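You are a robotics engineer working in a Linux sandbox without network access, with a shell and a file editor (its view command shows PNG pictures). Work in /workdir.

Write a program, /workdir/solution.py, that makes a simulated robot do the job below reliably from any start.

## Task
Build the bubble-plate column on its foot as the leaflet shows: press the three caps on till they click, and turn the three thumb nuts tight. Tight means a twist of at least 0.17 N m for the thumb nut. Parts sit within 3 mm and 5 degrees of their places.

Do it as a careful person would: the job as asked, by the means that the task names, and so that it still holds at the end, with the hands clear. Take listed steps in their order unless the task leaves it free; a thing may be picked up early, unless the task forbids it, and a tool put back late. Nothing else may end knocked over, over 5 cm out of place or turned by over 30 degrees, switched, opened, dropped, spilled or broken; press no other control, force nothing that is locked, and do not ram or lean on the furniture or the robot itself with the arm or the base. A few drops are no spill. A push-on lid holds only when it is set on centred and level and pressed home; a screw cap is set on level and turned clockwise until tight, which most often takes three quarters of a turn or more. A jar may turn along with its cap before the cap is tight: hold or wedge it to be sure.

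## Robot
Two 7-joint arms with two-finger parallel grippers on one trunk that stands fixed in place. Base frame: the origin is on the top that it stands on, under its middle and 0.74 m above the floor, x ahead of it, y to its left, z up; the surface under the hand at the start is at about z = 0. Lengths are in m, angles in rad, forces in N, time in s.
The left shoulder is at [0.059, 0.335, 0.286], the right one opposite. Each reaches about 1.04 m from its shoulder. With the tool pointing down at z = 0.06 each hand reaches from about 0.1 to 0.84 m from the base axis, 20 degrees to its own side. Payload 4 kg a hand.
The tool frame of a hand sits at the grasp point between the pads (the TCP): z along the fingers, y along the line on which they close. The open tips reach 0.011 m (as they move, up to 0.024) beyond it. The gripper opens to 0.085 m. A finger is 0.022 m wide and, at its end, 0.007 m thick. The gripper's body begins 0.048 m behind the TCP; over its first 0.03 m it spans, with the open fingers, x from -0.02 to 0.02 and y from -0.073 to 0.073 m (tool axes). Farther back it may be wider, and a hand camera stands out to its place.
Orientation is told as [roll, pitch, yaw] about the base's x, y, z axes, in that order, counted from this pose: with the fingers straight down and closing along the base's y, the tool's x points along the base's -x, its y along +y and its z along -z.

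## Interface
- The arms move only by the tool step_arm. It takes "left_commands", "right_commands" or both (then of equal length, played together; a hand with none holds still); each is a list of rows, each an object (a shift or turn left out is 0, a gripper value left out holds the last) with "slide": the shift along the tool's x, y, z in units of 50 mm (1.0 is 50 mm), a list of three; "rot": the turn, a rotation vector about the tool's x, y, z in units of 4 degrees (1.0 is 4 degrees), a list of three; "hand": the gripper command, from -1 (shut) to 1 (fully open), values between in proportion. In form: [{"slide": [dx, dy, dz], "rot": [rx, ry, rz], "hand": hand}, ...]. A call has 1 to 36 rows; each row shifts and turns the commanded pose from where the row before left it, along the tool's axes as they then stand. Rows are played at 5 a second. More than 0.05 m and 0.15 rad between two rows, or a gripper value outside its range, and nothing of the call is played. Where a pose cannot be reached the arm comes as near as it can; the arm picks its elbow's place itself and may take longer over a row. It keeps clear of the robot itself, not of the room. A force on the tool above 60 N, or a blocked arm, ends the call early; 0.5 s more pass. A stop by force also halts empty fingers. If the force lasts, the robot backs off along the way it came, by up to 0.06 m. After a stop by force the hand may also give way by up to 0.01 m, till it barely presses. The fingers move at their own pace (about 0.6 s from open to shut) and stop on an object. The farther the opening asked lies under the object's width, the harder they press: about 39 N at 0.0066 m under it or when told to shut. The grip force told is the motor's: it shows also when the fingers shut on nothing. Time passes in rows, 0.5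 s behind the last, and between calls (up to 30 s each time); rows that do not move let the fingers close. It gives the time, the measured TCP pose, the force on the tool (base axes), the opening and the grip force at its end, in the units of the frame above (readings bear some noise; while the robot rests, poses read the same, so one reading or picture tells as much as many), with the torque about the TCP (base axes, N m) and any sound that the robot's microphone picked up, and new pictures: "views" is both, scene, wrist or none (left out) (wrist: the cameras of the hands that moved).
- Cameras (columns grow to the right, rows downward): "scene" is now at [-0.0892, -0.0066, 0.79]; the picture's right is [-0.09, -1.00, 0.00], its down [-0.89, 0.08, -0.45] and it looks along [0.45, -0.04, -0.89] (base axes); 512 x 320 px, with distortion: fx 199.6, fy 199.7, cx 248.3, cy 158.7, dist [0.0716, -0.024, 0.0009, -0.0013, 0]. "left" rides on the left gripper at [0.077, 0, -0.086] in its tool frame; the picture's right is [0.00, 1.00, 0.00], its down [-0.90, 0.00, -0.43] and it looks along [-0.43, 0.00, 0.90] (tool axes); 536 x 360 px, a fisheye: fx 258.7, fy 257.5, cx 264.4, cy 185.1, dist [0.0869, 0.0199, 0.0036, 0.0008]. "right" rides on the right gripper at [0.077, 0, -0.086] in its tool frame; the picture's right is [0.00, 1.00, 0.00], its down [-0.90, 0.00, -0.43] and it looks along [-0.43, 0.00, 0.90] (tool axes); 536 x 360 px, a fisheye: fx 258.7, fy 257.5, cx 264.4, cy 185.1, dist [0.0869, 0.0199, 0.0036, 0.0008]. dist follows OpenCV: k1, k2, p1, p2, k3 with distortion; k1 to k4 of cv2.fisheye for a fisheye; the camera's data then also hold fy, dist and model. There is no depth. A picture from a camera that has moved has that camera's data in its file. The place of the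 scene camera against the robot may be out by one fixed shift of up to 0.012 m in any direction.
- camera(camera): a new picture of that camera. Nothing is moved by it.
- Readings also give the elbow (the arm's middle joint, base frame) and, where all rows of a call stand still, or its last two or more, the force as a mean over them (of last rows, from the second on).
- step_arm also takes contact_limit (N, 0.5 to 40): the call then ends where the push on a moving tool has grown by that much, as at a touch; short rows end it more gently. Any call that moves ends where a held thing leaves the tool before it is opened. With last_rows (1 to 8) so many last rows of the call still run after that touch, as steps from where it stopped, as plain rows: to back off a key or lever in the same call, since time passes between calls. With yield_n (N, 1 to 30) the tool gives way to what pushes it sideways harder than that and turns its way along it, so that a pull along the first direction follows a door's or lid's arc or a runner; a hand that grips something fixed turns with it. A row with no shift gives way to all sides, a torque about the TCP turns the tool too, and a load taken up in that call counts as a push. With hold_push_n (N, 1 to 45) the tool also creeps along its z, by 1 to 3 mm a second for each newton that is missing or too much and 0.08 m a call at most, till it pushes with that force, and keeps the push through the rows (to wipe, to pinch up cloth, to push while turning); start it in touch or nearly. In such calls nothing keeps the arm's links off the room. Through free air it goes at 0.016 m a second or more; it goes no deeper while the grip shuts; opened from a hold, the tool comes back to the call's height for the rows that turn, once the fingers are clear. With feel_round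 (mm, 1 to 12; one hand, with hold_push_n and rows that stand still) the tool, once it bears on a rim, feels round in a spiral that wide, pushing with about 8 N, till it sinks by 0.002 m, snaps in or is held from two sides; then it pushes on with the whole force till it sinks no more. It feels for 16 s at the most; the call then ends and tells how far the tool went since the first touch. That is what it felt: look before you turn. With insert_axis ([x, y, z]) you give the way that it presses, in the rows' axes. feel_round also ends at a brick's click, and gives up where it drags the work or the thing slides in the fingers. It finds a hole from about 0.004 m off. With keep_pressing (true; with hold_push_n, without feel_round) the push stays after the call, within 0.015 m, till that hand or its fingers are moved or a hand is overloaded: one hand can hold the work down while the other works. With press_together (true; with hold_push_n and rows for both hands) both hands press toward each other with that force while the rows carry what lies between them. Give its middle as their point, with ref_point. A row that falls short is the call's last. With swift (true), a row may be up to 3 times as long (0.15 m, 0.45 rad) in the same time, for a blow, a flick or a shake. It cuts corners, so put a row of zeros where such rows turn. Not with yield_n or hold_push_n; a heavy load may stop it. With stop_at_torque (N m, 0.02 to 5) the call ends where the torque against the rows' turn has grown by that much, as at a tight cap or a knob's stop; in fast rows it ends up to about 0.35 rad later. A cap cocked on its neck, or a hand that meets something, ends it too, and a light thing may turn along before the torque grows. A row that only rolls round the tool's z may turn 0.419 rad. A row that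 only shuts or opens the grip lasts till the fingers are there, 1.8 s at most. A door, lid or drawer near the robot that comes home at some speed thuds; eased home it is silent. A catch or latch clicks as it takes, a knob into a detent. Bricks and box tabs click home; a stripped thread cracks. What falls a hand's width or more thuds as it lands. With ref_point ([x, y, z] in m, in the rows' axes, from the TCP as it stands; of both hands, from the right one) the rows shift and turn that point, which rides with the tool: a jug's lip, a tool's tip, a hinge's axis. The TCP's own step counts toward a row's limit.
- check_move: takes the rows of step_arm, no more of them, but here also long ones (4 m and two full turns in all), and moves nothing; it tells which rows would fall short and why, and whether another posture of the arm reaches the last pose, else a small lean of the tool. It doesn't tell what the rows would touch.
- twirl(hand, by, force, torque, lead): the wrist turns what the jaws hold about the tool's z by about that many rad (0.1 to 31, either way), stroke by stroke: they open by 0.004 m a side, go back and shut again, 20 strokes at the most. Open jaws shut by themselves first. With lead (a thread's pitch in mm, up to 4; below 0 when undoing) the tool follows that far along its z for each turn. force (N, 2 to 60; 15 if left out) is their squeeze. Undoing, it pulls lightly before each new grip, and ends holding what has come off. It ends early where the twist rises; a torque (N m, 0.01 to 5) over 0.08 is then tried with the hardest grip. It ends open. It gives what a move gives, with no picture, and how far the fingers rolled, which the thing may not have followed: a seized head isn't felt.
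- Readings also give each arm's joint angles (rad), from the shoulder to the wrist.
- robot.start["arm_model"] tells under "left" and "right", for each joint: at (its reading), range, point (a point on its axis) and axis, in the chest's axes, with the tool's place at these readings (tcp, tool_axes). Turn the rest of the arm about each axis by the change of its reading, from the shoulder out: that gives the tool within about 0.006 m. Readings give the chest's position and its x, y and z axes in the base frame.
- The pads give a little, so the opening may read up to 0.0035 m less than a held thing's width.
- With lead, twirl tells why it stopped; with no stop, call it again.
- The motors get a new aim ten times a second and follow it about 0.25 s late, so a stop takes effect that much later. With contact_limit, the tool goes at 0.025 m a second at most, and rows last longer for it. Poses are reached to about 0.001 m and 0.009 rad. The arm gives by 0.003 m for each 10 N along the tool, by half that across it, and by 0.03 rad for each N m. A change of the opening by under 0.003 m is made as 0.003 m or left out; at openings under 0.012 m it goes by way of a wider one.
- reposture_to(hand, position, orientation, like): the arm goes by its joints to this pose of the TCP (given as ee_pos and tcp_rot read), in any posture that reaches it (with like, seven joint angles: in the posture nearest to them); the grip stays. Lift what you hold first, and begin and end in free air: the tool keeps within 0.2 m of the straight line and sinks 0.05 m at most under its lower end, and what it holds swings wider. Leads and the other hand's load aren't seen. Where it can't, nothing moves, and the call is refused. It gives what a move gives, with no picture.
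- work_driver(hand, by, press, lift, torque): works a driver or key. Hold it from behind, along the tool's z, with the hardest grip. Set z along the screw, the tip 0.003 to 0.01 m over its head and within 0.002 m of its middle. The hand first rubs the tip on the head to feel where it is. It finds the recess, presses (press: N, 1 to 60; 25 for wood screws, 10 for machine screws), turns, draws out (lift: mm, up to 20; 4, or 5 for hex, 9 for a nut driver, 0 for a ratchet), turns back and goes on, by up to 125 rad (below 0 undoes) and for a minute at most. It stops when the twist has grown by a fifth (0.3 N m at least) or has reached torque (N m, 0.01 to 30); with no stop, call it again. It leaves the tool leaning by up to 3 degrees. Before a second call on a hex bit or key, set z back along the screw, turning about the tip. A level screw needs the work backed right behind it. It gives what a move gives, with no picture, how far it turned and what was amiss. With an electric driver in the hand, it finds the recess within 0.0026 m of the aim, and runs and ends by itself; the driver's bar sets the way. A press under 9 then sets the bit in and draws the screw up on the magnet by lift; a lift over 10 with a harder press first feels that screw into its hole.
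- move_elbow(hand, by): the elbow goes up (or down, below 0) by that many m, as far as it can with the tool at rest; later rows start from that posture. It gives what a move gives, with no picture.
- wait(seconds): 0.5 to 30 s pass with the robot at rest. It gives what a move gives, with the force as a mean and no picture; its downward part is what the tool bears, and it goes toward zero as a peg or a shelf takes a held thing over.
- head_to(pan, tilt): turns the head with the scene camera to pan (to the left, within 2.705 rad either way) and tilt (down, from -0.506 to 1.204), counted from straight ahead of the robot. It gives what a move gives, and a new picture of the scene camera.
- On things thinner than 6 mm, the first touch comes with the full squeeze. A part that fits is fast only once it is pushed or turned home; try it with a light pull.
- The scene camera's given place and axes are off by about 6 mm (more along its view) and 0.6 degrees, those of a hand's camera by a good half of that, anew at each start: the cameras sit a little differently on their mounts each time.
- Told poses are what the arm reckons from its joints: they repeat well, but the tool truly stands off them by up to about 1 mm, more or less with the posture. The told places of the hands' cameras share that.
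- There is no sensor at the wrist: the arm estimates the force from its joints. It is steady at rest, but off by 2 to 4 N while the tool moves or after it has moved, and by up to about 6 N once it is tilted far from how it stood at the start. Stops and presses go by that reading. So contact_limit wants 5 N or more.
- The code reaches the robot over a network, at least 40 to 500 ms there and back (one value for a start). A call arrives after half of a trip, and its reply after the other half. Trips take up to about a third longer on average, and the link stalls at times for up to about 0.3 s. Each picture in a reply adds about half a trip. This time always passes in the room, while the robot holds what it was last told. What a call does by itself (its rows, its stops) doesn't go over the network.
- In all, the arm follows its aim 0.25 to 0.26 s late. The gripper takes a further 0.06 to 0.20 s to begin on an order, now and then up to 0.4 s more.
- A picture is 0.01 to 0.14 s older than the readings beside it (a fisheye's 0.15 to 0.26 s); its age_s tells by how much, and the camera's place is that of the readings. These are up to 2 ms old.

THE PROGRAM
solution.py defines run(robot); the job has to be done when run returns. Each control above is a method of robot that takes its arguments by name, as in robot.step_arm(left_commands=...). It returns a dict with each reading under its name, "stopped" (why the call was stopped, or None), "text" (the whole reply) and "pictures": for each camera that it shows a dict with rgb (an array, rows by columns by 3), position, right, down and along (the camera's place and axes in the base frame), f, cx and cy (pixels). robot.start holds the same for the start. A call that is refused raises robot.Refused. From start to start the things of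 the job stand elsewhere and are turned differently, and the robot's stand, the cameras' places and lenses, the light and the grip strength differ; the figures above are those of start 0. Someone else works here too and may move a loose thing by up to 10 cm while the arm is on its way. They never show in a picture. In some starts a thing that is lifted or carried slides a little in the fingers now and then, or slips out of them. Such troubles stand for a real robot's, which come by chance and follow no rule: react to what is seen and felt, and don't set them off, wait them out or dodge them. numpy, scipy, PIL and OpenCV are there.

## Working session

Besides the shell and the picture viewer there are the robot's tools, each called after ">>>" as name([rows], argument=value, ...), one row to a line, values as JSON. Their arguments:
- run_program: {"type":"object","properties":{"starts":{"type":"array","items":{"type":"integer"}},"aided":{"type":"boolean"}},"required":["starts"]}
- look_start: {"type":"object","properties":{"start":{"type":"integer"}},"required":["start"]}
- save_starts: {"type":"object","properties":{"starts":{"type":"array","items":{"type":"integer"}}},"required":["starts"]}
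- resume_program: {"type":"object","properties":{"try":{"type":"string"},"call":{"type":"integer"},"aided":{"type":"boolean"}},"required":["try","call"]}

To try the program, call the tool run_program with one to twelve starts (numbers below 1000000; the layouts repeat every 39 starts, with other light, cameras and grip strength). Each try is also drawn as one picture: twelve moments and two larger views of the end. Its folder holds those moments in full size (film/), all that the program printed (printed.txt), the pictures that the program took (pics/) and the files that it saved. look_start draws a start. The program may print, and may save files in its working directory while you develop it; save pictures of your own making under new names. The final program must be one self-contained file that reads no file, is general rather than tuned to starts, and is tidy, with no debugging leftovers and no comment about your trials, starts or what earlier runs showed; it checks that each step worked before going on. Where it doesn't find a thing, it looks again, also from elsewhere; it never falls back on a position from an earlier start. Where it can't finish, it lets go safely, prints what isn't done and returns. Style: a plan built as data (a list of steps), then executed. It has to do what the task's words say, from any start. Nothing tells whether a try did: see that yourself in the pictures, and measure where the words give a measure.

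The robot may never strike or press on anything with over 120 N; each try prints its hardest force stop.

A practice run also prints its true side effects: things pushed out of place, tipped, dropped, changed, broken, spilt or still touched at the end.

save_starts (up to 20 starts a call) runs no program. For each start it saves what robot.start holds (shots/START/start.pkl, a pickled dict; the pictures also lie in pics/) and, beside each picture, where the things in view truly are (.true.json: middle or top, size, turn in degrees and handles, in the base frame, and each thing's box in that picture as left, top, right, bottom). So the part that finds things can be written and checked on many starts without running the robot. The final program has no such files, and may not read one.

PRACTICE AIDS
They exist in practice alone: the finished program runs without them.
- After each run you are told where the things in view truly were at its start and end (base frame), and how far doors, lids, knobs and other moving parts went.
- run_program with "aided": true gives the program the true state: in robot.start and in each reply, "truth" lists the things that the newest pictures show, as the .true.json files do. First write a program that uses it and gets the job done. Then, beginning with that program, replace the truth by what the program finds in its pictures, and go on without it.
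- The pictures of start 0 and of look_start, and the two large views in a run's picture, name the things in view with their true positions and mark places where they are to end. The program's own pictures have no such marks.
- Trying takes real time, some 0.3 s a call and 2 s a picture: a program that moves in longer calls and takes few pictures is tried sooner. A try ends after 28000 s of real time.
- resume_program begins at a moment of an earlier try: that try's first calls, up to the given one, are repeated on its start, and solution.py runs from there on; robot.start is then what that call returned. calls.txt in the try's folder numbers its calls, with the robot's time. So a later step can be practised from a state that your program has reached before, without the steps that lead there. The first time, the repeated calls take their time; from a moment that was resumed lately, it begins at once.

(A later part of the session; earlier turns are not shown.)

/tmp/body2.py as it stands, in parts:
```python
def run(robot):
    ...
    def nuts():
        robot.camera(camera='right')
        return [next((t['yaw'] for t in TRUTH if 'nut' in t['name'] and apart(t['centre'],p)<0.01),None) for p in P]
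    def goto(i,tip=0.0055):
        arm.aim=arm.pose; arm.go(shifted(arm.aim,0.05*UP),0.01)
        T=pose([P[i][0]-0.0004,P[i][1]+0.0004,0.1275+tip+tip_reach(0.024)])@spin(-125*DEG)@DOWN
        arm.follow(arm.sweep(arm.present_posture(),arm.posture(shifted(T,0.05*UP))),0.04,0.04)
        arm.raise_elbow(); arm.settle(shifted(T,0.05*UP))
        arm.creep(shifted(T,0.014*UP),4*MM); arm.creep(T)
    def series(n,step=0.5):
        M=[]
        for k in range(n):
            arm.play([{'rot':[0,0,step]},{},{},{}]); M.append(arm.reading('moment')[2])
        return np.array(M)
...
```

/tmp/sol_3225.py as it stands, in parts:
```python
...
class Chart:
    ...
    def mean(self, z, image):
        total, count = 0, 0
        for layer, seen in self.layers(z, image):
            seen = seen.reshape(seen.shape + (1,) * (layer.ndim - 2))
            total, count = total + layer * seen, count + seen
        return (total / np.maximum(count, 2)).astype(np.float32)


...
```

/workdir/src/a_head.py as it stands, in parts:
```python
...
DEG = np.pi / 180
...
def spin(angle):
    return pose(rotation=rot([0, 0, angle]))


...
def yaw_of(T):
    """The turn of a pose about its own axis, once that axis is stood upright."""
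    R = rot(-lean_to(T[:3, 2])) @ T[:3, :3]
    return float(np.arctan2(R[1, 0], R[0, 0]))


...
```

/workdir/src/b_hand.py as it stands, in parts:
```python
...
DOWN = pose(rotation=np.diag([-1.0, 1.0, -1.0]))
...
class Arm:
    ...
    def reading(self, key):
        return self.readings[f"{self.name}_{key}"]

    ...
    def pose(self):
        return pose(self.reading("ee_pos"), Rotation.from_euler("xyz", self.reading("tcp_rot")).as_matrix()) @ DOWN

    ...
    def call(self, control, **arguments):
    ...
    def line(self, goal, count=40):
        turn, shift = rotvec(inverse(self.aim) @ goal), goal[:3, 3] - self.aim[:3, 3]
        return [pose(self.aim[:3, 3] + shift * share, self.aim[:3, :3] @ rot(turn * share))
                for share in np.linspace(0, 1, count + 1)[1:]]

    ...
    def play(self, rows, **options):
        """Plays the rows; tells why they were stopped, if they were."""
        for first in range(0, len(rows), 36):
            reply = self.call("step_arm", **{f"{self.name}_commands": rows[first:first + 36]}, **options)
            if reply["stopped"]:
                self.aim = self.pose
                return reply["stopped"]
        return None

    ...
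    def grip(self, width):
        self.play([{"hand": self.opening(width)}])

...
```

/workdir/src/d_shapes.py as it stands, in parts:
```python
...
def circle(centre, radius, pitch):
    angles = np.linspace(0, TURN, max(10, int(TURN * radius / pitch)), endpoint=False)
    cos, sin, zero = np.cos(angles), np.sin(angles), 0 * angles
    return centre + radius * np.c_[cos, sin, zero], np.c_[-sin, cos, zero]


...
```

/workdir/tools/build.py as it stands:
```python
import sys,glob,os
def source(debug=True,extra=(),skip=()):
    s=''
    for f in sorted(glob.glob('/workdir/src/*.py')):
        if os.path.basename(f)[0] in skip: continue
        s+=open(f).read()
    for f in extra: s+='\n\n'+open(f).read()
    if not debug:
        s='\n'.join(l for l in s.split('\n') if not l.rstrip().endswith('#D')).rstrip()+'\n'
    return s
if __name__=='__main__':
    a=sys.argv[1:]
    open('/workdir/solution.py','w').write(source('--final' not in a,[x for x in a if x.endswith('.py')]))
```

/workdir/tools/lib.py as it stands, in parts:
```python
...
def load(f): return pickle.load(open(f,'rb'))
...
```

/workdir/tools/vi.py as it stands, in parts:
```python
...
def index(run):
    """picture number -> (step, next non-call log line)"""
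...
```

```bash
cd /workdir && python3 - <<'E'
s=open('/tmp/body.py').read()
s=s[:s.index("    def series")].replace('spin(-125*DEG)','spin(-75*DEG)')
s+='''
    out={}
    def series(i,n=280):
        goto(i); arm.grip(0)
        arm.play([{'rot':[0,0,-1]}]*5)
        M=[];Y=[]
        for k in range(n):
            arm.play([{'rot':[0,0,0.125]}]); M.append([yaw_of(arm.pose@DOWN),arm.reading('moment')[2],*arm.reading('contact_force'),arm.width])
            if k%20==19: Y.append(nuts()[i])
        M=np.array(M); out[i]=M,Y
        print(i,'yaw',Y); print('  M',np.round(M[:,1].reshape(-1,20).mean(1),2)); print('  sd',np.round(M[:,1].reshape(-1,20).std(1),2))
        arm.grip(0.04)
    series(1); series(2)
    goto(0); arm.call('twirl',hand='right',lead=1.0,by=2.6);arm.call('twirl',hand='right',lead=1.0,by=2.6);arm.call('twirl',hand='right',lead=1.0,by=2.5)
    series(0)
    pickle.dump(out,open('series.pkl','wb'))
'''
open('/tmp/body2.py','w').write(s)
E
python3 tools/build.py /tmp/body2.py
```

```text
(no output)
```

>>> resume_program(try="029_start9", call=1174, aided=true)

```text
start 9: the program ran to its end; ended at 3244 s after 929 calls; force stops 0; side effects: none; picture: runs/035_start9/film.png
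truly, at the start (base frame, m): bubble plate middle [0.227, 0.104, 0.014], turned -167.0 degrees; overflow pipe middle [0.394, 0.326, 0.03], turned 113.0 degrees; sight glass middle [0.477, 0.053, 0.035], turned 83.0 degrees; red gasket middle [0.299, -0.142, 0.005], turned -94.0 degrees; brass flange middle [0.46, -0.094, 0.018], turned 0.0 degrees; bubble cap middle [0.227, 0.257, 0.011], turned 119.0 degrees; bubble cap middle [0.272, 0.265, 0.011], turned -38.0 degrees; bubble cap middle [0.325, 0.263, 0.011], turned 127.0 degrees; thumb nut middle [0.174, -0.199, 0.008], turned -129.0 degrees; thumb nut middle [0.202, -0.061, 0.008], turned 12.0 degrees; thumb nut middle [0.418, -0.272, 0.008], turned -101.0 degrees; plate rest middle [0.41, 0.309, 0.009], turned -118.0 degrees; leaflet middle [0.651, 0.072, 0.133], turned -93.0 degrees; peg block middle [0.38, 0.42, 0.015], turned -90.0 degrees
truly, at the end (base frame, m): bubble plate middle [0.34, 0.1, 0.057], turned -90.0 degrees; sight glass middle [0.34, 0.1, 0.085], turned 42.0 degrees; brass flange middle [0.34, 0.099, 0.141], turned 30.0 degrees; thumb nut middle [0.313, 0.147, 0.135], turned -32.0 degrees; thumb nut middle [0.394, 0.1, 0.135], turned 79.0 degrees; thumb nut middle [0.313, 0.053, 0.135], turned -45.0 degrees; plate rest middle [0.41, 0.309, 0.009], turned -118.0 degrees; leaflet middle [0.651, 0.072, 0.133], turned -93.0 degrees; peg block middle [0.38, 0.42, 0.015], turned -90.0 degrees
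1 yaw [55.0, 45.0, 35.0, 25.0, 15.0, 5.0, -4.0, -13.0, -20.0, -25.0, -27.0, -27.0, -29.0, -32.0]
  M [0.04 0.13 0.16 0.13 0.12 0.1  0.12 0.11 0.16 0.24 0.15 0.11 0.22 0.17]
  sd [0.04 0.08 0.09 0.06 0.04 0.05 0.08 0.04 0.06 0.1  0.04 0.08 0.09 0.09]
2 yaw [37.0, 27.0, 17.0, 7.0, -2.0, -10.0, -12.0, -14.0, -23.0, -32.0, -40.0, -45.0, -46.0, -46.0]
  M [ 0.13  0.06  0.12  0.18  0.05  0.09  0.21  0.15  0.2   0.1   0.18  0.18
  0.11 -0.02]
  sd [0.1  0.05 0.1  0.04 0.07 0.08 0.09 0.07 0.1  0.07 0.07 0.09 0.06 0.07]
0 yaw [177.0, 167.0, 157.0, 146.0, 137.0, 127.0, 117.0, 107.0, 98.0, 89.0, 82.0, 80.0, 80.0, 79.0]
  M [0.06 0.08 0.02 0.02 0.03 0.03 0.08 0.15 0.21 0.28 0.19 0.13 0.05 0.14]
  sd [0.06 0.07 0.07 0.08 0.07 0.08 0.08 0.09 0.05 0.06 0.08 0.06 0.11 0.12]
```

```bash
cd /workdir && python3 - <<'E'
import pickle,numpy as np,cv2
o=pickle.load(open('runs/035_start9/series.pkl','rb'))
im=np.full((900,1150,3),255,np.uint8)
for r,(i,(M,Y)) in enumerate(o.items()):
    y0=r*300+200
    for v in (0,0.1,0.2,0.3): cv2.line(im,(0,int(y0-v*500)),(1150,int(y0-v*500)),(200,200,200) if v else (0,0,0))
    for k,m in enumerate(M):
        cv2.circle(im,(k*4+10,int(y0-m[1]*500)),2,(0,0,255),-1)
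        cv2.circle(im,(k*4+10,int(y0+70-(m[5]-0.0238)*50000)),1,(0,150,0),-1)
        cv2.circle(im,(k*4+10,int(y0-m[2]*8)),1,(255,0,0),-1)
        cv2.circle(im,(k*4+10,int(y0-m[3]*8)),1,(255,180,0),-1)
    for k,y in enumerate(Y): cv2.putText(im,str(int(y)),(k*80+70,r*300+15),0,0.45,(0,0,0))
cv2.imwrite('v/a.png',im)
E
```

```text
(no output)
```

View /workdir/v/a.png

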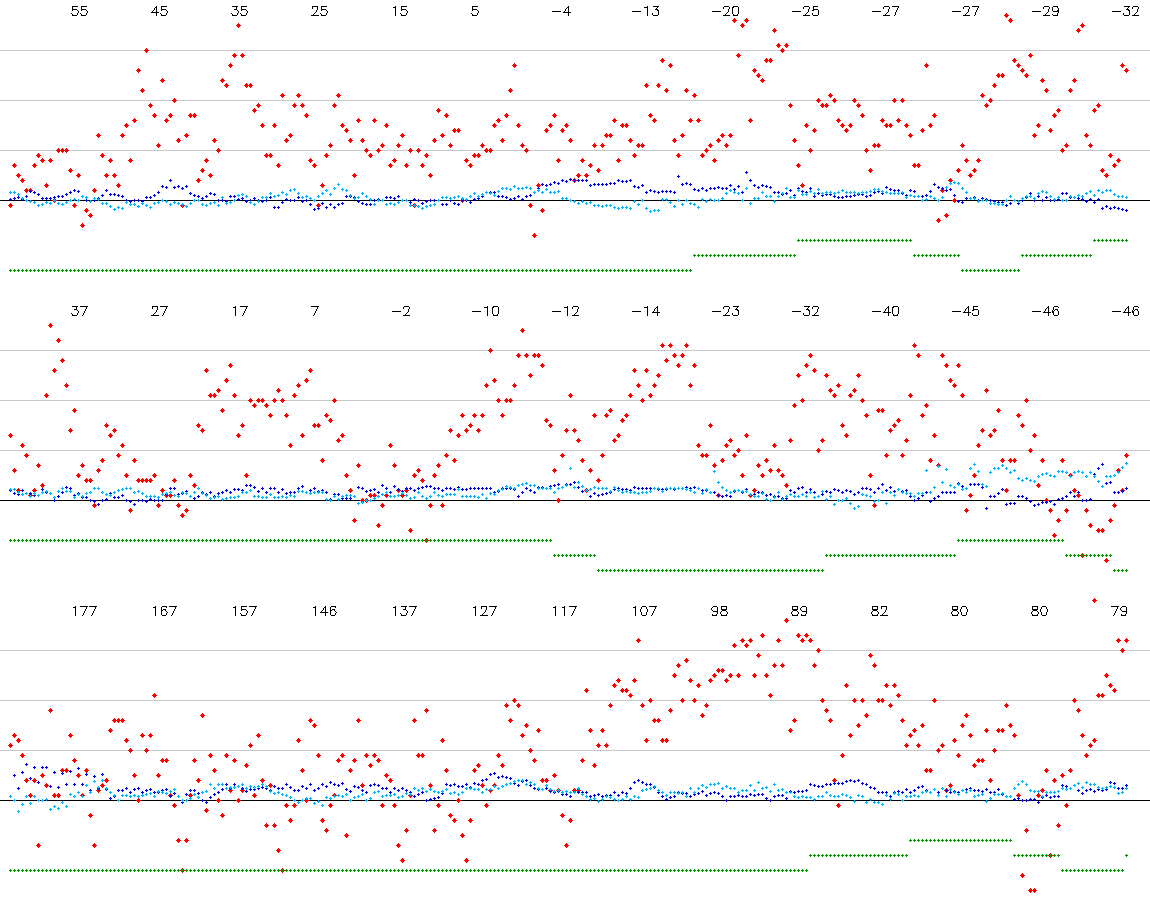

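```bash
cd /workdir && sed -n 735,1000p runs/034_start4/log.txt | grep -v "^      " | sed 's/  */ /g' | cut -c1-200 | head -90; for s in 16 22 9; do sed -n '/STEP turn the three/,$p' runs/034_start$s/log.txt | grep -o " w 0.02[0-9]*" | sort | uniq -c | tr '\n' ' '; echo; done
```

```text
STEP set nut 2 on its rod
 again nut [360.5 -84.2 0.3] yaw 0.0 tilt 0.3 0.69
 again nut [ 296.9 -114.5 0.3] yaw 0.0 tilt 0.1 0.81
 grasp nut None
 again nut [ 297.1 -114.4 0.4] yaw -0.0 tilt 0.1 0.72
 again nut [360.4 -84.2 0.3] yaw 0.0 tilt 0.3 0.68
 again nut [ 296.8 -114.5 0.2] yaw 0.0 tilt 0.2 0.75
 grasp nut ('left', 0.12, 0.0398, '[-0. 0. 29.7] yaw 64.0 tilt 0.0')
 track nut [-0. -0. -0.1] 0.72 0.72
 -> [360.4 -84.2 0.2] yaw 64.0 tilt 0.3 TRUE-EST [-0.4 0.2 -0.2] yaw -93.0 tilt 0
 track nut [0.1 0.3 0.1] 0.79 0.79
 -> [360.4 -84.1 0.6] yaw 64.0 tilt 0.2 TRUE-EST [-0.4 0.1 -0.6] yaw -93.0 tilt 0
 track nut [-0.1 -0. -0.1] 0.78 0.78
 -> [360.4 -84.1 0.5] yaw 64.0 tilt 0.1 TRUE-EST [-0.4 0.1 -0.5] yaw -93.0 tilt 0
 held [ -0.5 -0.1 -29.1] yaw 0.1 tilt 0.2 0.86 planned [ 0. 0. -29.7] yaw 0.0 tilt 0.0 free [ -0.3 0. -29.3] yaw 0.1 tilt 0.6
TROUBLE the left arm was stopped in row 7 (left hand): the held thing left the tool; the commanded pose is now the measured one
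STEP set nut 2 on its rod
 again nut [ 296.9 -114.4 0.3] yaw 0.0 tilt 0.2 0.71
 blob [356. -85.] 123 nut/0/0 0.77
 found nut [355.9 -85.3 0.4] yaw -0.0 tilt 0.1 0.77
 grasp nut None
 again nut [ 297.1 -114.6 0.2] yaw -0.0 tilt 0.2 0.72
 again nut [ 296.8 -114.5 0.3] yaw 0.0 tilt 0.2 0.69
 again nut [355.8 -85.2 0.4] yaw 0.0 tilt 0.2 0.78
 grasp nut ('left', 0.13, 0.0398, '[ 0. 0. 29.7] yaw 48.0 tilt 0.0')
 track nut [ 0.2 -0.2 -0. ] 0.75 0.75
 -> [ 296.8 -114.5 0.3] yaw 48.0 tilt 0.2 TRUE-EST [-0.8 0.5 -0.3] yaw -89.0 tilt 0
 track nut [ 0. -0.1 -0. ] 0.78 0.78
 -> [ 296.9 -114.5 0.2] yaw 48.0 tilt 0.1 TRUE-EST [-0.9 0.5 -0.2] yaw -89.0 tilt 0
 track nut [-0. 0. 0.3] 0.8 0.8
 -> [ 296.9 -114.5 0.3] yaw 48.0 tilt 0.1 TRUE-EST [-0.9 0.5 -0.3] yaw -89.0 tilt 0
 held [ 0. -0. -29.1] yaw -0.2 tilt 0.4 0.75 planned [ 0. 0. -29.7] yaw 0.0 tilt 0.0 free [ 0.2 -0.1 -29.2] yaw -0.2 tilt 0.9
 load [-0.6 0. 0.9] [0. 0.4 0. ] 0.76 0.75 TRUE-EST [0. 0.2 0.1] yaw -133.0 tilt 1
 load [-0.1 0.1 0.2] [-0.1 0.4 -0. ] 0.76 0.74 TRUE-EST [-0.8 0.3 -0.4] yaw -134.0 tilt 0
 lower [ 0.2 -0.6 0.3]
 again nut [356. -85.3 0.3] yaw -0.0 tilt 0.1 0.67
 grasp nut None
 again nut [355.9 -85. 0.2] yaw -0.0 tilt 0.1 0.73
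 again nut [355.9 -85.1 0.3] yaw -0.0 tilt 0.1 0.74
 grasp nut ('left', 0.05, 0.0398, '[-0. 0. 29.7] yaw 64.0 tilt 0.0')
 track nut [ 0.1 -0.1 -0. ] 0.75 0.75
 -> [355.9 -85.2 0.2] yaw 64.0 tilt 0.1 TRUE-EST [-0.9 0.2 -0.2] yaw -76.0 tilt 0
 track nut [ 0.1 -0.2 -0.1] 0.76 0.76
 -> [356. -85.2 0. ] yaw 64.0 tilt 0.2 TRUE-EST [-1. 0.2 -0. ] yaw -76.0 tilt 0
 track nut [-0.1 0.2 0.1] 0.77 0.77
 -> [356. -85.2 0.2] yaw 64.0 tilt 0.2 TRUE-EST [-0.9 0.2 -0.2] yaw -76.0 tilt 0
 held [ 0.5 -0.1 -29.4] yaw 0.3 tilt 0.3 0.8 planned [ 0. 0. -29.7] yaw 0.0 tilt 0.0 free [ 0.4 -0. -29.3] yaw 0.3 tilt 0.3
 load [-0.1 0.1 0.1] [-0.2 -0. -0. ] 0.8 0.84 TRUE-EST [-0.2 -0.3 -0.2] yaw 75.0 tilt 1
 load [-0.3 0.1 0.3] [-0.2 -0.4 -0. ] 0.8 0.83 TRUE-EST [-0.2 0.1 -0.3] yaw 75.0 tilt 1
 lower [ 0.3 -0. 0. ]
 again nut [199.9 -19.5 0.5] yaw 3.8 tilt 0.2 0.72
 grasp nut None
 again nut [199.8 -19.6 0.4] yaw 3.8 tilt 0.3 0.73
 grasp nut ('left', 0.13, 0.0398, '[ 0. 0. 29.7] yaw -144.0 tilt 0.0')
 track nut [-0.1 0. 0.1] 0.73 0.68
 -> [199.8 -19.6 0.5] yaw -140.2 tilt 0.5 TRUE-EST [-0.8 -0.4 -0.5] yaw -133.0 tilt 0
 track nut [ 0.1 -0.1 -0. ] 0.82 0.8
 -> [199.8 -19.6 0.5] yaw -140.2 tilt 0.6 TRUE-EST [-0.9 -0.4 -0.5] yaw -133.0 tilt 0
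 track nut [-0.1 -0.1 -0. ] 0.8 0.78
 -> [199.8 -19.7 0.5] yaw -140.2 tilt 0.7 TRUE-EST [-0.8 -0.4 -0.5] yaw -133.0 tilt 0
 held [ 0.5 0.1 -29.4] yaw -0.4 tilt 0.2 0.89 planned [ 0. 0. -29.7] yaw 0.0 tilt 0.0 free [ 0.2 0. -29.3] yaw -0.4 tilt 0.2
 load [-0.7 0. 0.9] [ 0.1 0.5 -0. ] 0.9 0.86 TRUE-EST [-0.4 -0.6 0. ] yaw 67.0 tilt 1
 load [-0.4 0. 0.5] [-0.1 -0. -0. ] 0.9 0.84 TRUE-EST [-0.8 -0.5 -0.1] yaw 67.0 tilt 1
 lower [-0.4 -0.1 0.4]
TROUBLE there is no way to bring the nut to its place
STEP set nut 2 on its rod
     21  w 0.0237      29  w 0.024      20  w 0.0243 
     36  w 0.0236      15  w 0.024      35  w 0.0244 
     71  w 0.0238      30  w 0.0241      23  w 0.0244 
```

```bash
cd /workdir && sed -n 180,228p runs/034_start11/log.txt | grep -v "^      \[" | sed 's/  */ /g' | cut -c1-200 | head -40
```

```text
 picture v042 right
 picture v043 right
 picture v044 right
 again cap [204. 328.4 0.6] yaw 0.0 tilt 0.1 0.81
 again cap [344.1 274.6 -0. ] yaw -0.0 tilt 0.1 0.84
 again cap [299.7 254.1 -0. ] yaw 0.0 tilt 0.0 0.77
 again pipe [279.1 200.7 9.5] yaw 93.2 tilt 93.3 0.62
 grasp pipe None
 picture v045 left
 picture v046 left
 picture v047 left
 again flange [ 407.4 -123.9 -0.7] yaw 31.8 tilt 0.2 0.78
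 again nut [359.8 -18.2 -0.4] yaw -0.0 tilt 0.0 0.75
 picture v048 right
 picture v049 right
 picture v050 right
 again cap [204.1 328.3 0.2] yaw 0.0 tilt 0.2 0.81
 again cap [344.3 274.3 -0.1] yaw 0.0 tilt 0.2 0.82
 again cap [299.9 253.9 -0. ] yaw 0.0 tilt 0.0 0.64
 again pipe [279.2 200.5 9.3] yaw 93.3 tilt 93.8 0.6
 grasp pipe None
TROUBLE there is no way to take the pipe
```

```bash
cd /workdir && grep -h "calibrated\|  foot" runs/034_*/log.txt | sed 's/  */ /g' | cut -c1-200; sed -n 1200,1900p runs/034_start4/log.txt | grep -v "^      \|track\|->\|again\|held\|load" | sed 's/  */ /g' | cut -c1-200 | head -70; sed -n 215,240p runs/034_start4/log.txt | grep -v "^      \["| sed 's/  */ /g' | cut -c1-200
```

```text
 foot [335. 100.] 1.39 [335. 100.] 1.32 [337. 104.] 1.15 [463. 254.] 0.62 [459. 250.] 0.53
calibrated right 6 3 [339.7 100.3 0. ] yaw -0.0 tilt 0.0 0.72 [ 3.5 -0.4 0.2 3. 3.6 4.9 2.7 0.4 -0.3]
calibrated left 6 4 [339.9 99.9 0. ] yaw -0.1 tilt 0.0 0.74 [-3.1 -3.7 5.2 10.6 -7.4 3. 3.1 -2.1 -2.7]
 foot [339. 148.] 1.21 [345. 156.] 1.11 [345. 152.] 1.11 [427. 2.] 0.53 [405. 4.] 0.52
calibrated right 6 2 [341. 149.4 0. ] yaw 0.0 tilt 0.0 0.7 [-2.6 0.7 9.5 0.3 4.8 0.4 0.5 1.1 -0.9]
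calibrated left 6 4 [340.2 149.7 0. ] yaw -0.1 tilt 0.0 0.7 [ 1.5 -0.2 2.3 4.6 -12.8 8.3 -2.4 -2.7 -1.6]
 foot [293. 100.] 1.27 [289. 98.] 1.25 [293. 102.] 1.25 [255. 242.] 0.61 [255. 234.] 0.55
calibrated right 6 3 [291.1 100.8 0. ] yaw 0.1 tilt 0.0 0.68 [-2.8 -2.3 2.2 1. 0.5 -0.8 4.7 -1.2 -1.3]
calibrated left 6 4 [290.6 100.2 0. ] yaw 0.0 tilt 0.0 0.69 [ -1.9 -1.5 5.8 1.6 -11. -7.1 0.3 -2.5 -1.3]
 foot [289. 151.] 1.31 [289. 151.] 1.29 [291. 151.] 1.14 [ 119. -177.] 0.59 [ 123. -179.] 0.46
calibrated right 6 3 [290.1 150.3 0. ] yaw 0.0 tilt 0.0 0.72 [ 1.6 0.2 1. 7.7 -7.5 2.9 3.2 -1.9 -1.3]
calibrated left 5 4 [290.4 150.1 0. ] yaw 0.0 tilt 0.0 0.68 [-2.7 -3.9 7.7 8.9 -4.3 1. -0.2 -1.2 -3.1]
 foot [291. 99.] 1.33 [291. 97.] 1.27 [289. 99.] 1.22 [371. 261.] 0.50 [377. 243.] 0.47
calibrated right 6 3 [290.2 99.6 0. ] yaw 0.0 tilt 0.0 0.73 [-4.7 -2.1 -1.4 8.4 4.6 4.7 0.6 -0.7 -2.7]
calibrated left 6 4 [289.4 100.7 0. ] yaw -0.0 tilt 0.0 0.73 [ 1. 1.6 -6.9 3.6 -6.4 2.3 2. -1.7 -1.1]
 foot [339. 99.] 1.26 [335. 101.] 1.24 [337. 101.] 1.18 [469. -91.] 0.39 [447. -95.] 0.35
calibrated right 6 3 [339.5 100.8 0. ] yaw 0.0 tilt 0.0 0.71 [-0.2 2.8 -3.2 4.8 -0.2 -0.4 -0.4 -2.2 -0.2]
calibrated left 6 4 [339.2 100.7 0. ] yaw -0.0 tilt 0.0 0.68 [-0.6 2.1 2.4 12. -5.5 1.9 1.7 -2. -2.7]
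 grasp nut None
 grasp nut ('left', 0.04, 0.0398, '[ 0. 0. 29.7] yaw 0.0 tilt 0.0')
 lower [-0.1 -0.6 0.2]
 grasp nut None
 grasp nut ('left', 0.05, 0.0398, '[ 0. 0. 29.7] yaw 104.0 tilt 0.0')
 lower [0. 0.5 0.4]
 grasp nut None
 grasp nut ('left', 0.05, 0.0398, '[-0. 0. 29.7] yaw 52.0 tilt 0.0')
 lower [0.1 0.2 0.4]
TROUBLE there is no way to bring the nut to its place
STEP set nut 2 on its rod
 grasp nut None
 grasp nut ('left', 0.05, 0.0398, '[ 0. 0. 29.7] yaw 0.0 tilt 0.0')
 lower [ 0.1 -0.2 0.4]
 grasp nut None
 grasp nut ('left', 0.04, 0.0398, '[ 0. -0. 29.7] yaw -148.0 tilt 0.0')
 lower [ 0.6 -0.6 0.2]
 grasp nut None
 grasp nut ('left', 0.05, 0.0398, '[ 0. 0. 29.7] yaw 52.0 tilt 0.0')
STEP set nut 2 on its rod
 grasp nut None
 blob [383. 42.] 100 nut/0/1 0.46
 found nut [384.2 43.9 0.5] yaw -0.0 tilt 0.1 0.46
 grasp nut ('left', 0.05, 0.0398, '[ 0. 0. 29.7] yaw -0.0 tilt 0.0')
 lower [-0.9 -0.2 0.3]
 grasp nut ('right', 0.09, 0.0398, '[-0. 0. 29.7] yaw -148.0 tilt 0.0')
 SLID
 SLID
 lower [-0.2 0.6 2.2]
 felt [-5.9 2.9 0. ]
 lower [-5.9 2.9 0. ]
 examined nut [ 1.9 -0.6 -6.8] yaw 0.0 tilt 2.8 0.27 TRUE-EST [ 78.8 -46.6 2.8] yaw -43.0 tilt 0
TROUBLE the nut does not sit in its place
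STEP set nut 2 on its rod
 examined nut [ 2.5 0.2 -7.4] yaw 0.0 tilt 3.8 0.26 TRUE-EST [ 78.6 -46.9 3.4] yaw -43.0 tilt 0
 grasp nut None
 grasp nut ('left', 0.04, 0.0398, '[ 0. 0. 29.7] yaw -108.0 tilt 0.0')
 lower [ 0.4 -0.3 0.4]
 grasp nut None
 grasp nut ('left', 0.04, 0.0398, '[ 0. 0. 29.7] yaw 104.0 tilt 0.0')
 lower [-0.1 -0. 0.5]
 grasp nut None
 grasp nut ('left', 0.05, 0.0398, '[-0. -0. 29.7] yaw -0.0 tilt 0.0')
 picture v049 left
 load [-0.3 -0. 0.6] [-0.1 0.2 0. ] 0.63 0.62 TRUE-EST [-0.4 0.2 0.3] yaw 77.0 tilt 1
 crept [-0. 0.4 -0.2] [-0.03 -0.01 0.05]
 lower [ 0. -0.1 0. ]
 picture v050 left
 picture v051 left
 picture v052 left
 examined pipe [-0.4 0.5 -2.7] yaw 0.0 tilt 0.6 0.47 TRUE-EST [-0.1 -0.8 2.7] yaw 77.0 tilt 0
TROUBLE the pipe does not sit in its place
STEP put the pipe into the plate
```

```bash
cd /workdir && n=$(grep -n "grasp nut ('right', 0.09" runs/034_start4/log.txt | cut -d: -f1); sed -n "$((n-3)),$((n+62))p" runs/034_start4/log.txt | sed 's/  */ /g; s/step_arm //; s/ q \[[^]]*\]//' | cut -c1-250; grep -n "left the tool" runs/034_start4/log.txt | cut -c1-200
```

```text
 picture v354 right
 again nut [383.8 43.3 0.2] yaw 0.0 tilt 0.1 0.39
 again nut [378.7 -60.8 0.2] yaw -171.7 tilt 0.2 0.78
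 grasp nut ('right', 0.09, 0.0398, '[-0. 0. 29.7] yaw -148.0 tilt 0.0')
 [3405] r=21 p [384.8 42. 109.8] yaw -148.4 tilt 0.3 F [-1.5, -2.1, 2.1] w 0.0396 
 picture v355 right
 track nut [-1.4 -0.3 -0.1] 0.45 0.45
 -> [383.8 43.2 0.3] yaw -148.0 tilt 0.3 TRUE-EST [-0.9 -2.2 3.7] yaw 171.0 tilt 90
 [3411] r=20 contact_limit=8 p [382.7 43.8 48.2] yaw -148.4 tilt 0.4 F [-0.9, -0.6, 5.1] w 0.0396 
 crept [ 1.2 -0.8 0.1] [ 0.07 0.18 -0.4 ]
 picture v356 right
 track nut [-1.4 0. 0. ] 0.42 0.42
 -> [383.6 43.4 0.6] yaw -148.0 tilt 0.5 TRUE-EST [-0.7 -2.3 3.4] yaw 171.0 tilt 90
 [3416] r=10 contact_limit=8 p [383.8 44.2 30.3] yaw -147.9 tilt 0.7 F [-2.5, -0.7, 4.4] w 0.0396 
 crept [ 0.1 -0.8 -0.1] [-0.3 -0.12 0.12]
 picture v357 right
 track nut [-1.2 -0.2 -0. ] 0.44 0.43
 -> [383.4 43.5 0.7] yaw -148.0 tilt 0.8 TRUE-EST [-0.5 -2.5 3.3] yaw 171.0 tilt 90
 [3418] r=1 p [383.8 44.1 30.5] yaw -147.9 tilt 0.6 F [-2.6, -0.9, 4.4] w 0.0245 
 picture v358 right
 held [ 0.4 0.3 -29.9] yaw -0.1 tilt 0.3 0.51 planned [ 0. 0. -29.7] yaw 0.0 tilt 0.0 free [ 1. 0.3 -30.7] yaw -0.1 tilt 0.8
 [3421] r=1 p [383.5 43.8 33.7] yaw -147.9 tilt 0.7 F [-2.5, -1.2, 2.0] w 0.0245 
 [3423] r=1 p [383.6 43.9 33.5] yaw -147.9 tilt 0.7 F [-2.4, -1.2, 2.1] w 0.0245 
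 [3425] r=3 p [384.1 43.9 41.2] yaw -147.9 tilt 0.6 F [-1.8, -1.0, 2.1] w 0.0245 
 [3429] r=8 p [383.9 43.8 116.8] yaw -148.0 tilt 0.6 F [-2.4, -1.2, 3.0] w 0.0245 
 [3432] r=5 p [384.1 43.6 220.4] yaw -147.9 tilt 0.7 F [-0.9, -0.8, 2.8] w 0.0245 
 [3435] r=9 p [262.5 197. 219.9] yaw -79.9 tilt 0.6 F [0.4, -1.2, 3.3] w 0.0245 
 [3436] move_elbow hand=right by=0.25 p [262.4 197.1 220.7] yaw -79.8 tilt 0.5 F [-0.5, -0.3, 3.4] w 0.0245 
 [3437] r=2 p [262.2 197.1 181.1] yaw -79.8 tilt 0.5 F [-1.6, -1.3, 3.7] w 0.0245 
 picture v359 right
 load [-11.9 -0.4 -9.9] [ -0.1 -12.3 0. ] 0.56 0.49 TRUE-EST [ 2.4 -2.1 3.4] yaw -121.0 tilt 89
 SLID
 [3440] r=1 p [262.2 197.2 181.5] yaw -79.8 tilt 0.6 F [-1.9, -1.1, 3.5] w 0.0245 
 [3445] r=15 p [270.7 202.4 189.6] yaw -143.4 tilt 12.4 F [-2.6, -1.5, 3.5] w 0.0245 
 [3447] r=1 p [270.6 202.4 189.4] yaw -143.4 tilt 12.4 F [-2.5, -1.5, 3.5] w 0.0245 
 [3451] r=6 contact_limit=8 p [270.7 202.8 168.1] yaw -143.9 tilt 12.8 F [-3.3, -0.6, 2.9] w 0.0245 
 crept [-0.2 -0.3 0.2] [ 0.18 -0.25 -0.08]
 picture v360 right
 load [0.2 0. 0.7] [-0.1 3.4 -0. ] 0.49 0.41 TRUE-EST [ 9.6 4.7 -3.7] yaw 171.0 tilt 82
 SLID
 [3454] r=2 p [272.1 201.9 168.5] yaw -151.9 tilt 9.4 F [-1.6, 0.0, 2.7] w 0.0245 
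 [3456] r=2 contact_limit=8 p [272. 202.2 161.7] yaw -152.2 tilt 9.1 F [-2.6, -1.8, 3.5] w 0.0245 
 crept [-0.2 -0.5 0.7] [ 0.48 0.01 -0.44]
 [3460] r=7 contact_limit=6 p [271.6 202. 157.8] yaw -151.9 tilt 9.0 F [-2.9, -2.1, 8.0] w 0.0245 
 [3463] r=6 contact_limit=6 p [271.7 202.5 157.8] yaw -151.8 tilt 9.3 F [-1.7, 0.1, 5.1] w 0.0245 stopped in row 6 (right hand): the force on the tool changed by as much as was asked; the commanded pose now l 
 lower [-0.2 0.6 2.2]
 [3476] r=8 hold_push_n=10 insert_axis=[-0.15931820661424598, 0.01184644308109701, 0.9871562038641841] feel_round=4 p [265.9 204.5 155.6] yaw -151.6 tilt 8.9 F [-0.7, -1.2, 5.8] w 0.0158 stopped in row 8 (right hand): it sank and bears again, or is h
 felt [-5.9 2.9 0. ]
 lower [-5.9 2.9 0. ]
 [3478] r=1 p [265.9 204.8 155.6] yaw -151.7 tilt 8.9 F [-0.9, -1.2, 6.0] w 0.0158 
 [3481] r=1 p [265.7 204.7 155.1] yaw -151.7 tilt 8.9 F [-1.2, -0.3, 4.2] w 0.0396 
 [3482] r=5 p [264.5 204.1 166.4] yaw -151.7 tilt 8.9 F [-1.3, -0.3, 4.4] w 0.0396 {'heard': 'thud'}
 [3484] r=3 p [260.7 203. 191.5] yaw -151.7 tilt 8.9 F [-0.4, -2.5, 2.2] w 0.0396 
 [3488] r=13 p [235.8 201. 198.3] yaw 149.7 tilt 0.0 F [-2.7, -1.3, 6.1] w 0.0853 
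 picture v361 right
 [3496] r=24 p [262.4 170.9 199.2] yaw -104.7 tilt 0.3 F [-0.3, -1.0, 2.7] w 0.0853 
 picture v362 right
 [3503] r=24 p [288.1 197.6 198.3] yaw 0.1 tilt 0.1 F [-3.1, -2.5, 4.4] w 0.0853 
 [3505] move_elbow hand=right by=0.25 p [288. 198.1 198.6] yaw 0.1 tilt 0.2 F [-2.6, -1.2, 3.6] w 0.0853 
 picture v363 right
 examined nut [ 1.9 -0.6 -6.8] yaw 0.0 tilt 2.8 0.27 TRUE-EST [ 78.8 -46.6 2.8] yaw -43.0 tilt 0
TROUBLE the nut does not sit in its place
 [3509] r=5 p [288.1 198.3 210.6] yaw 0.1 tilt 0.2 F [-2.0, -1.6, 3.5] w 0.0853 
 [3510] r=1 p [288.2 198.1 210.5] yaw 0.1 tilt 0.2 F [-2.0, -1.7, 3.5] w 0.0853 
STEP set nut 2 on its rod
 [3512] r=1 p [288.4 197.3 198.8] yaw 0.1 tilt 0.2 F [-1.9, -2.9, 4.0] w 0.0853 
788:      [1717] step_arm l=8 p [360.3 -83.   99.7] yaw 63.9 tilt 0.3 F [-0.3, 3.1, 0.2] w 0.0 q [ 0.9  0.7 -0.1  1.6  0.1  0.9  1. ] stopped in row 7 (left hand): the held thing left the tool; the co
789:TROUBLE the left arm was stopped in row 7 (left hand): the held thing left the tool; the commanded pose is now the measured one
1569:      [3218] step_arm l=23 p [381.1 -20.5 115.3] yaw 147.6 tilt 0.2 F [1.7, 1.4, -1.8] w 0.0 q [ 0.8  0.6 -0.1  1.7  0.1  0.9 -0.3] stopped in row 1 (left hand): the held thing left the tool; the
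1570:TROUBLE the left arm was stopped in row 1 (left hand): the held thing left the tool; the commanded pose is now the measured one
```

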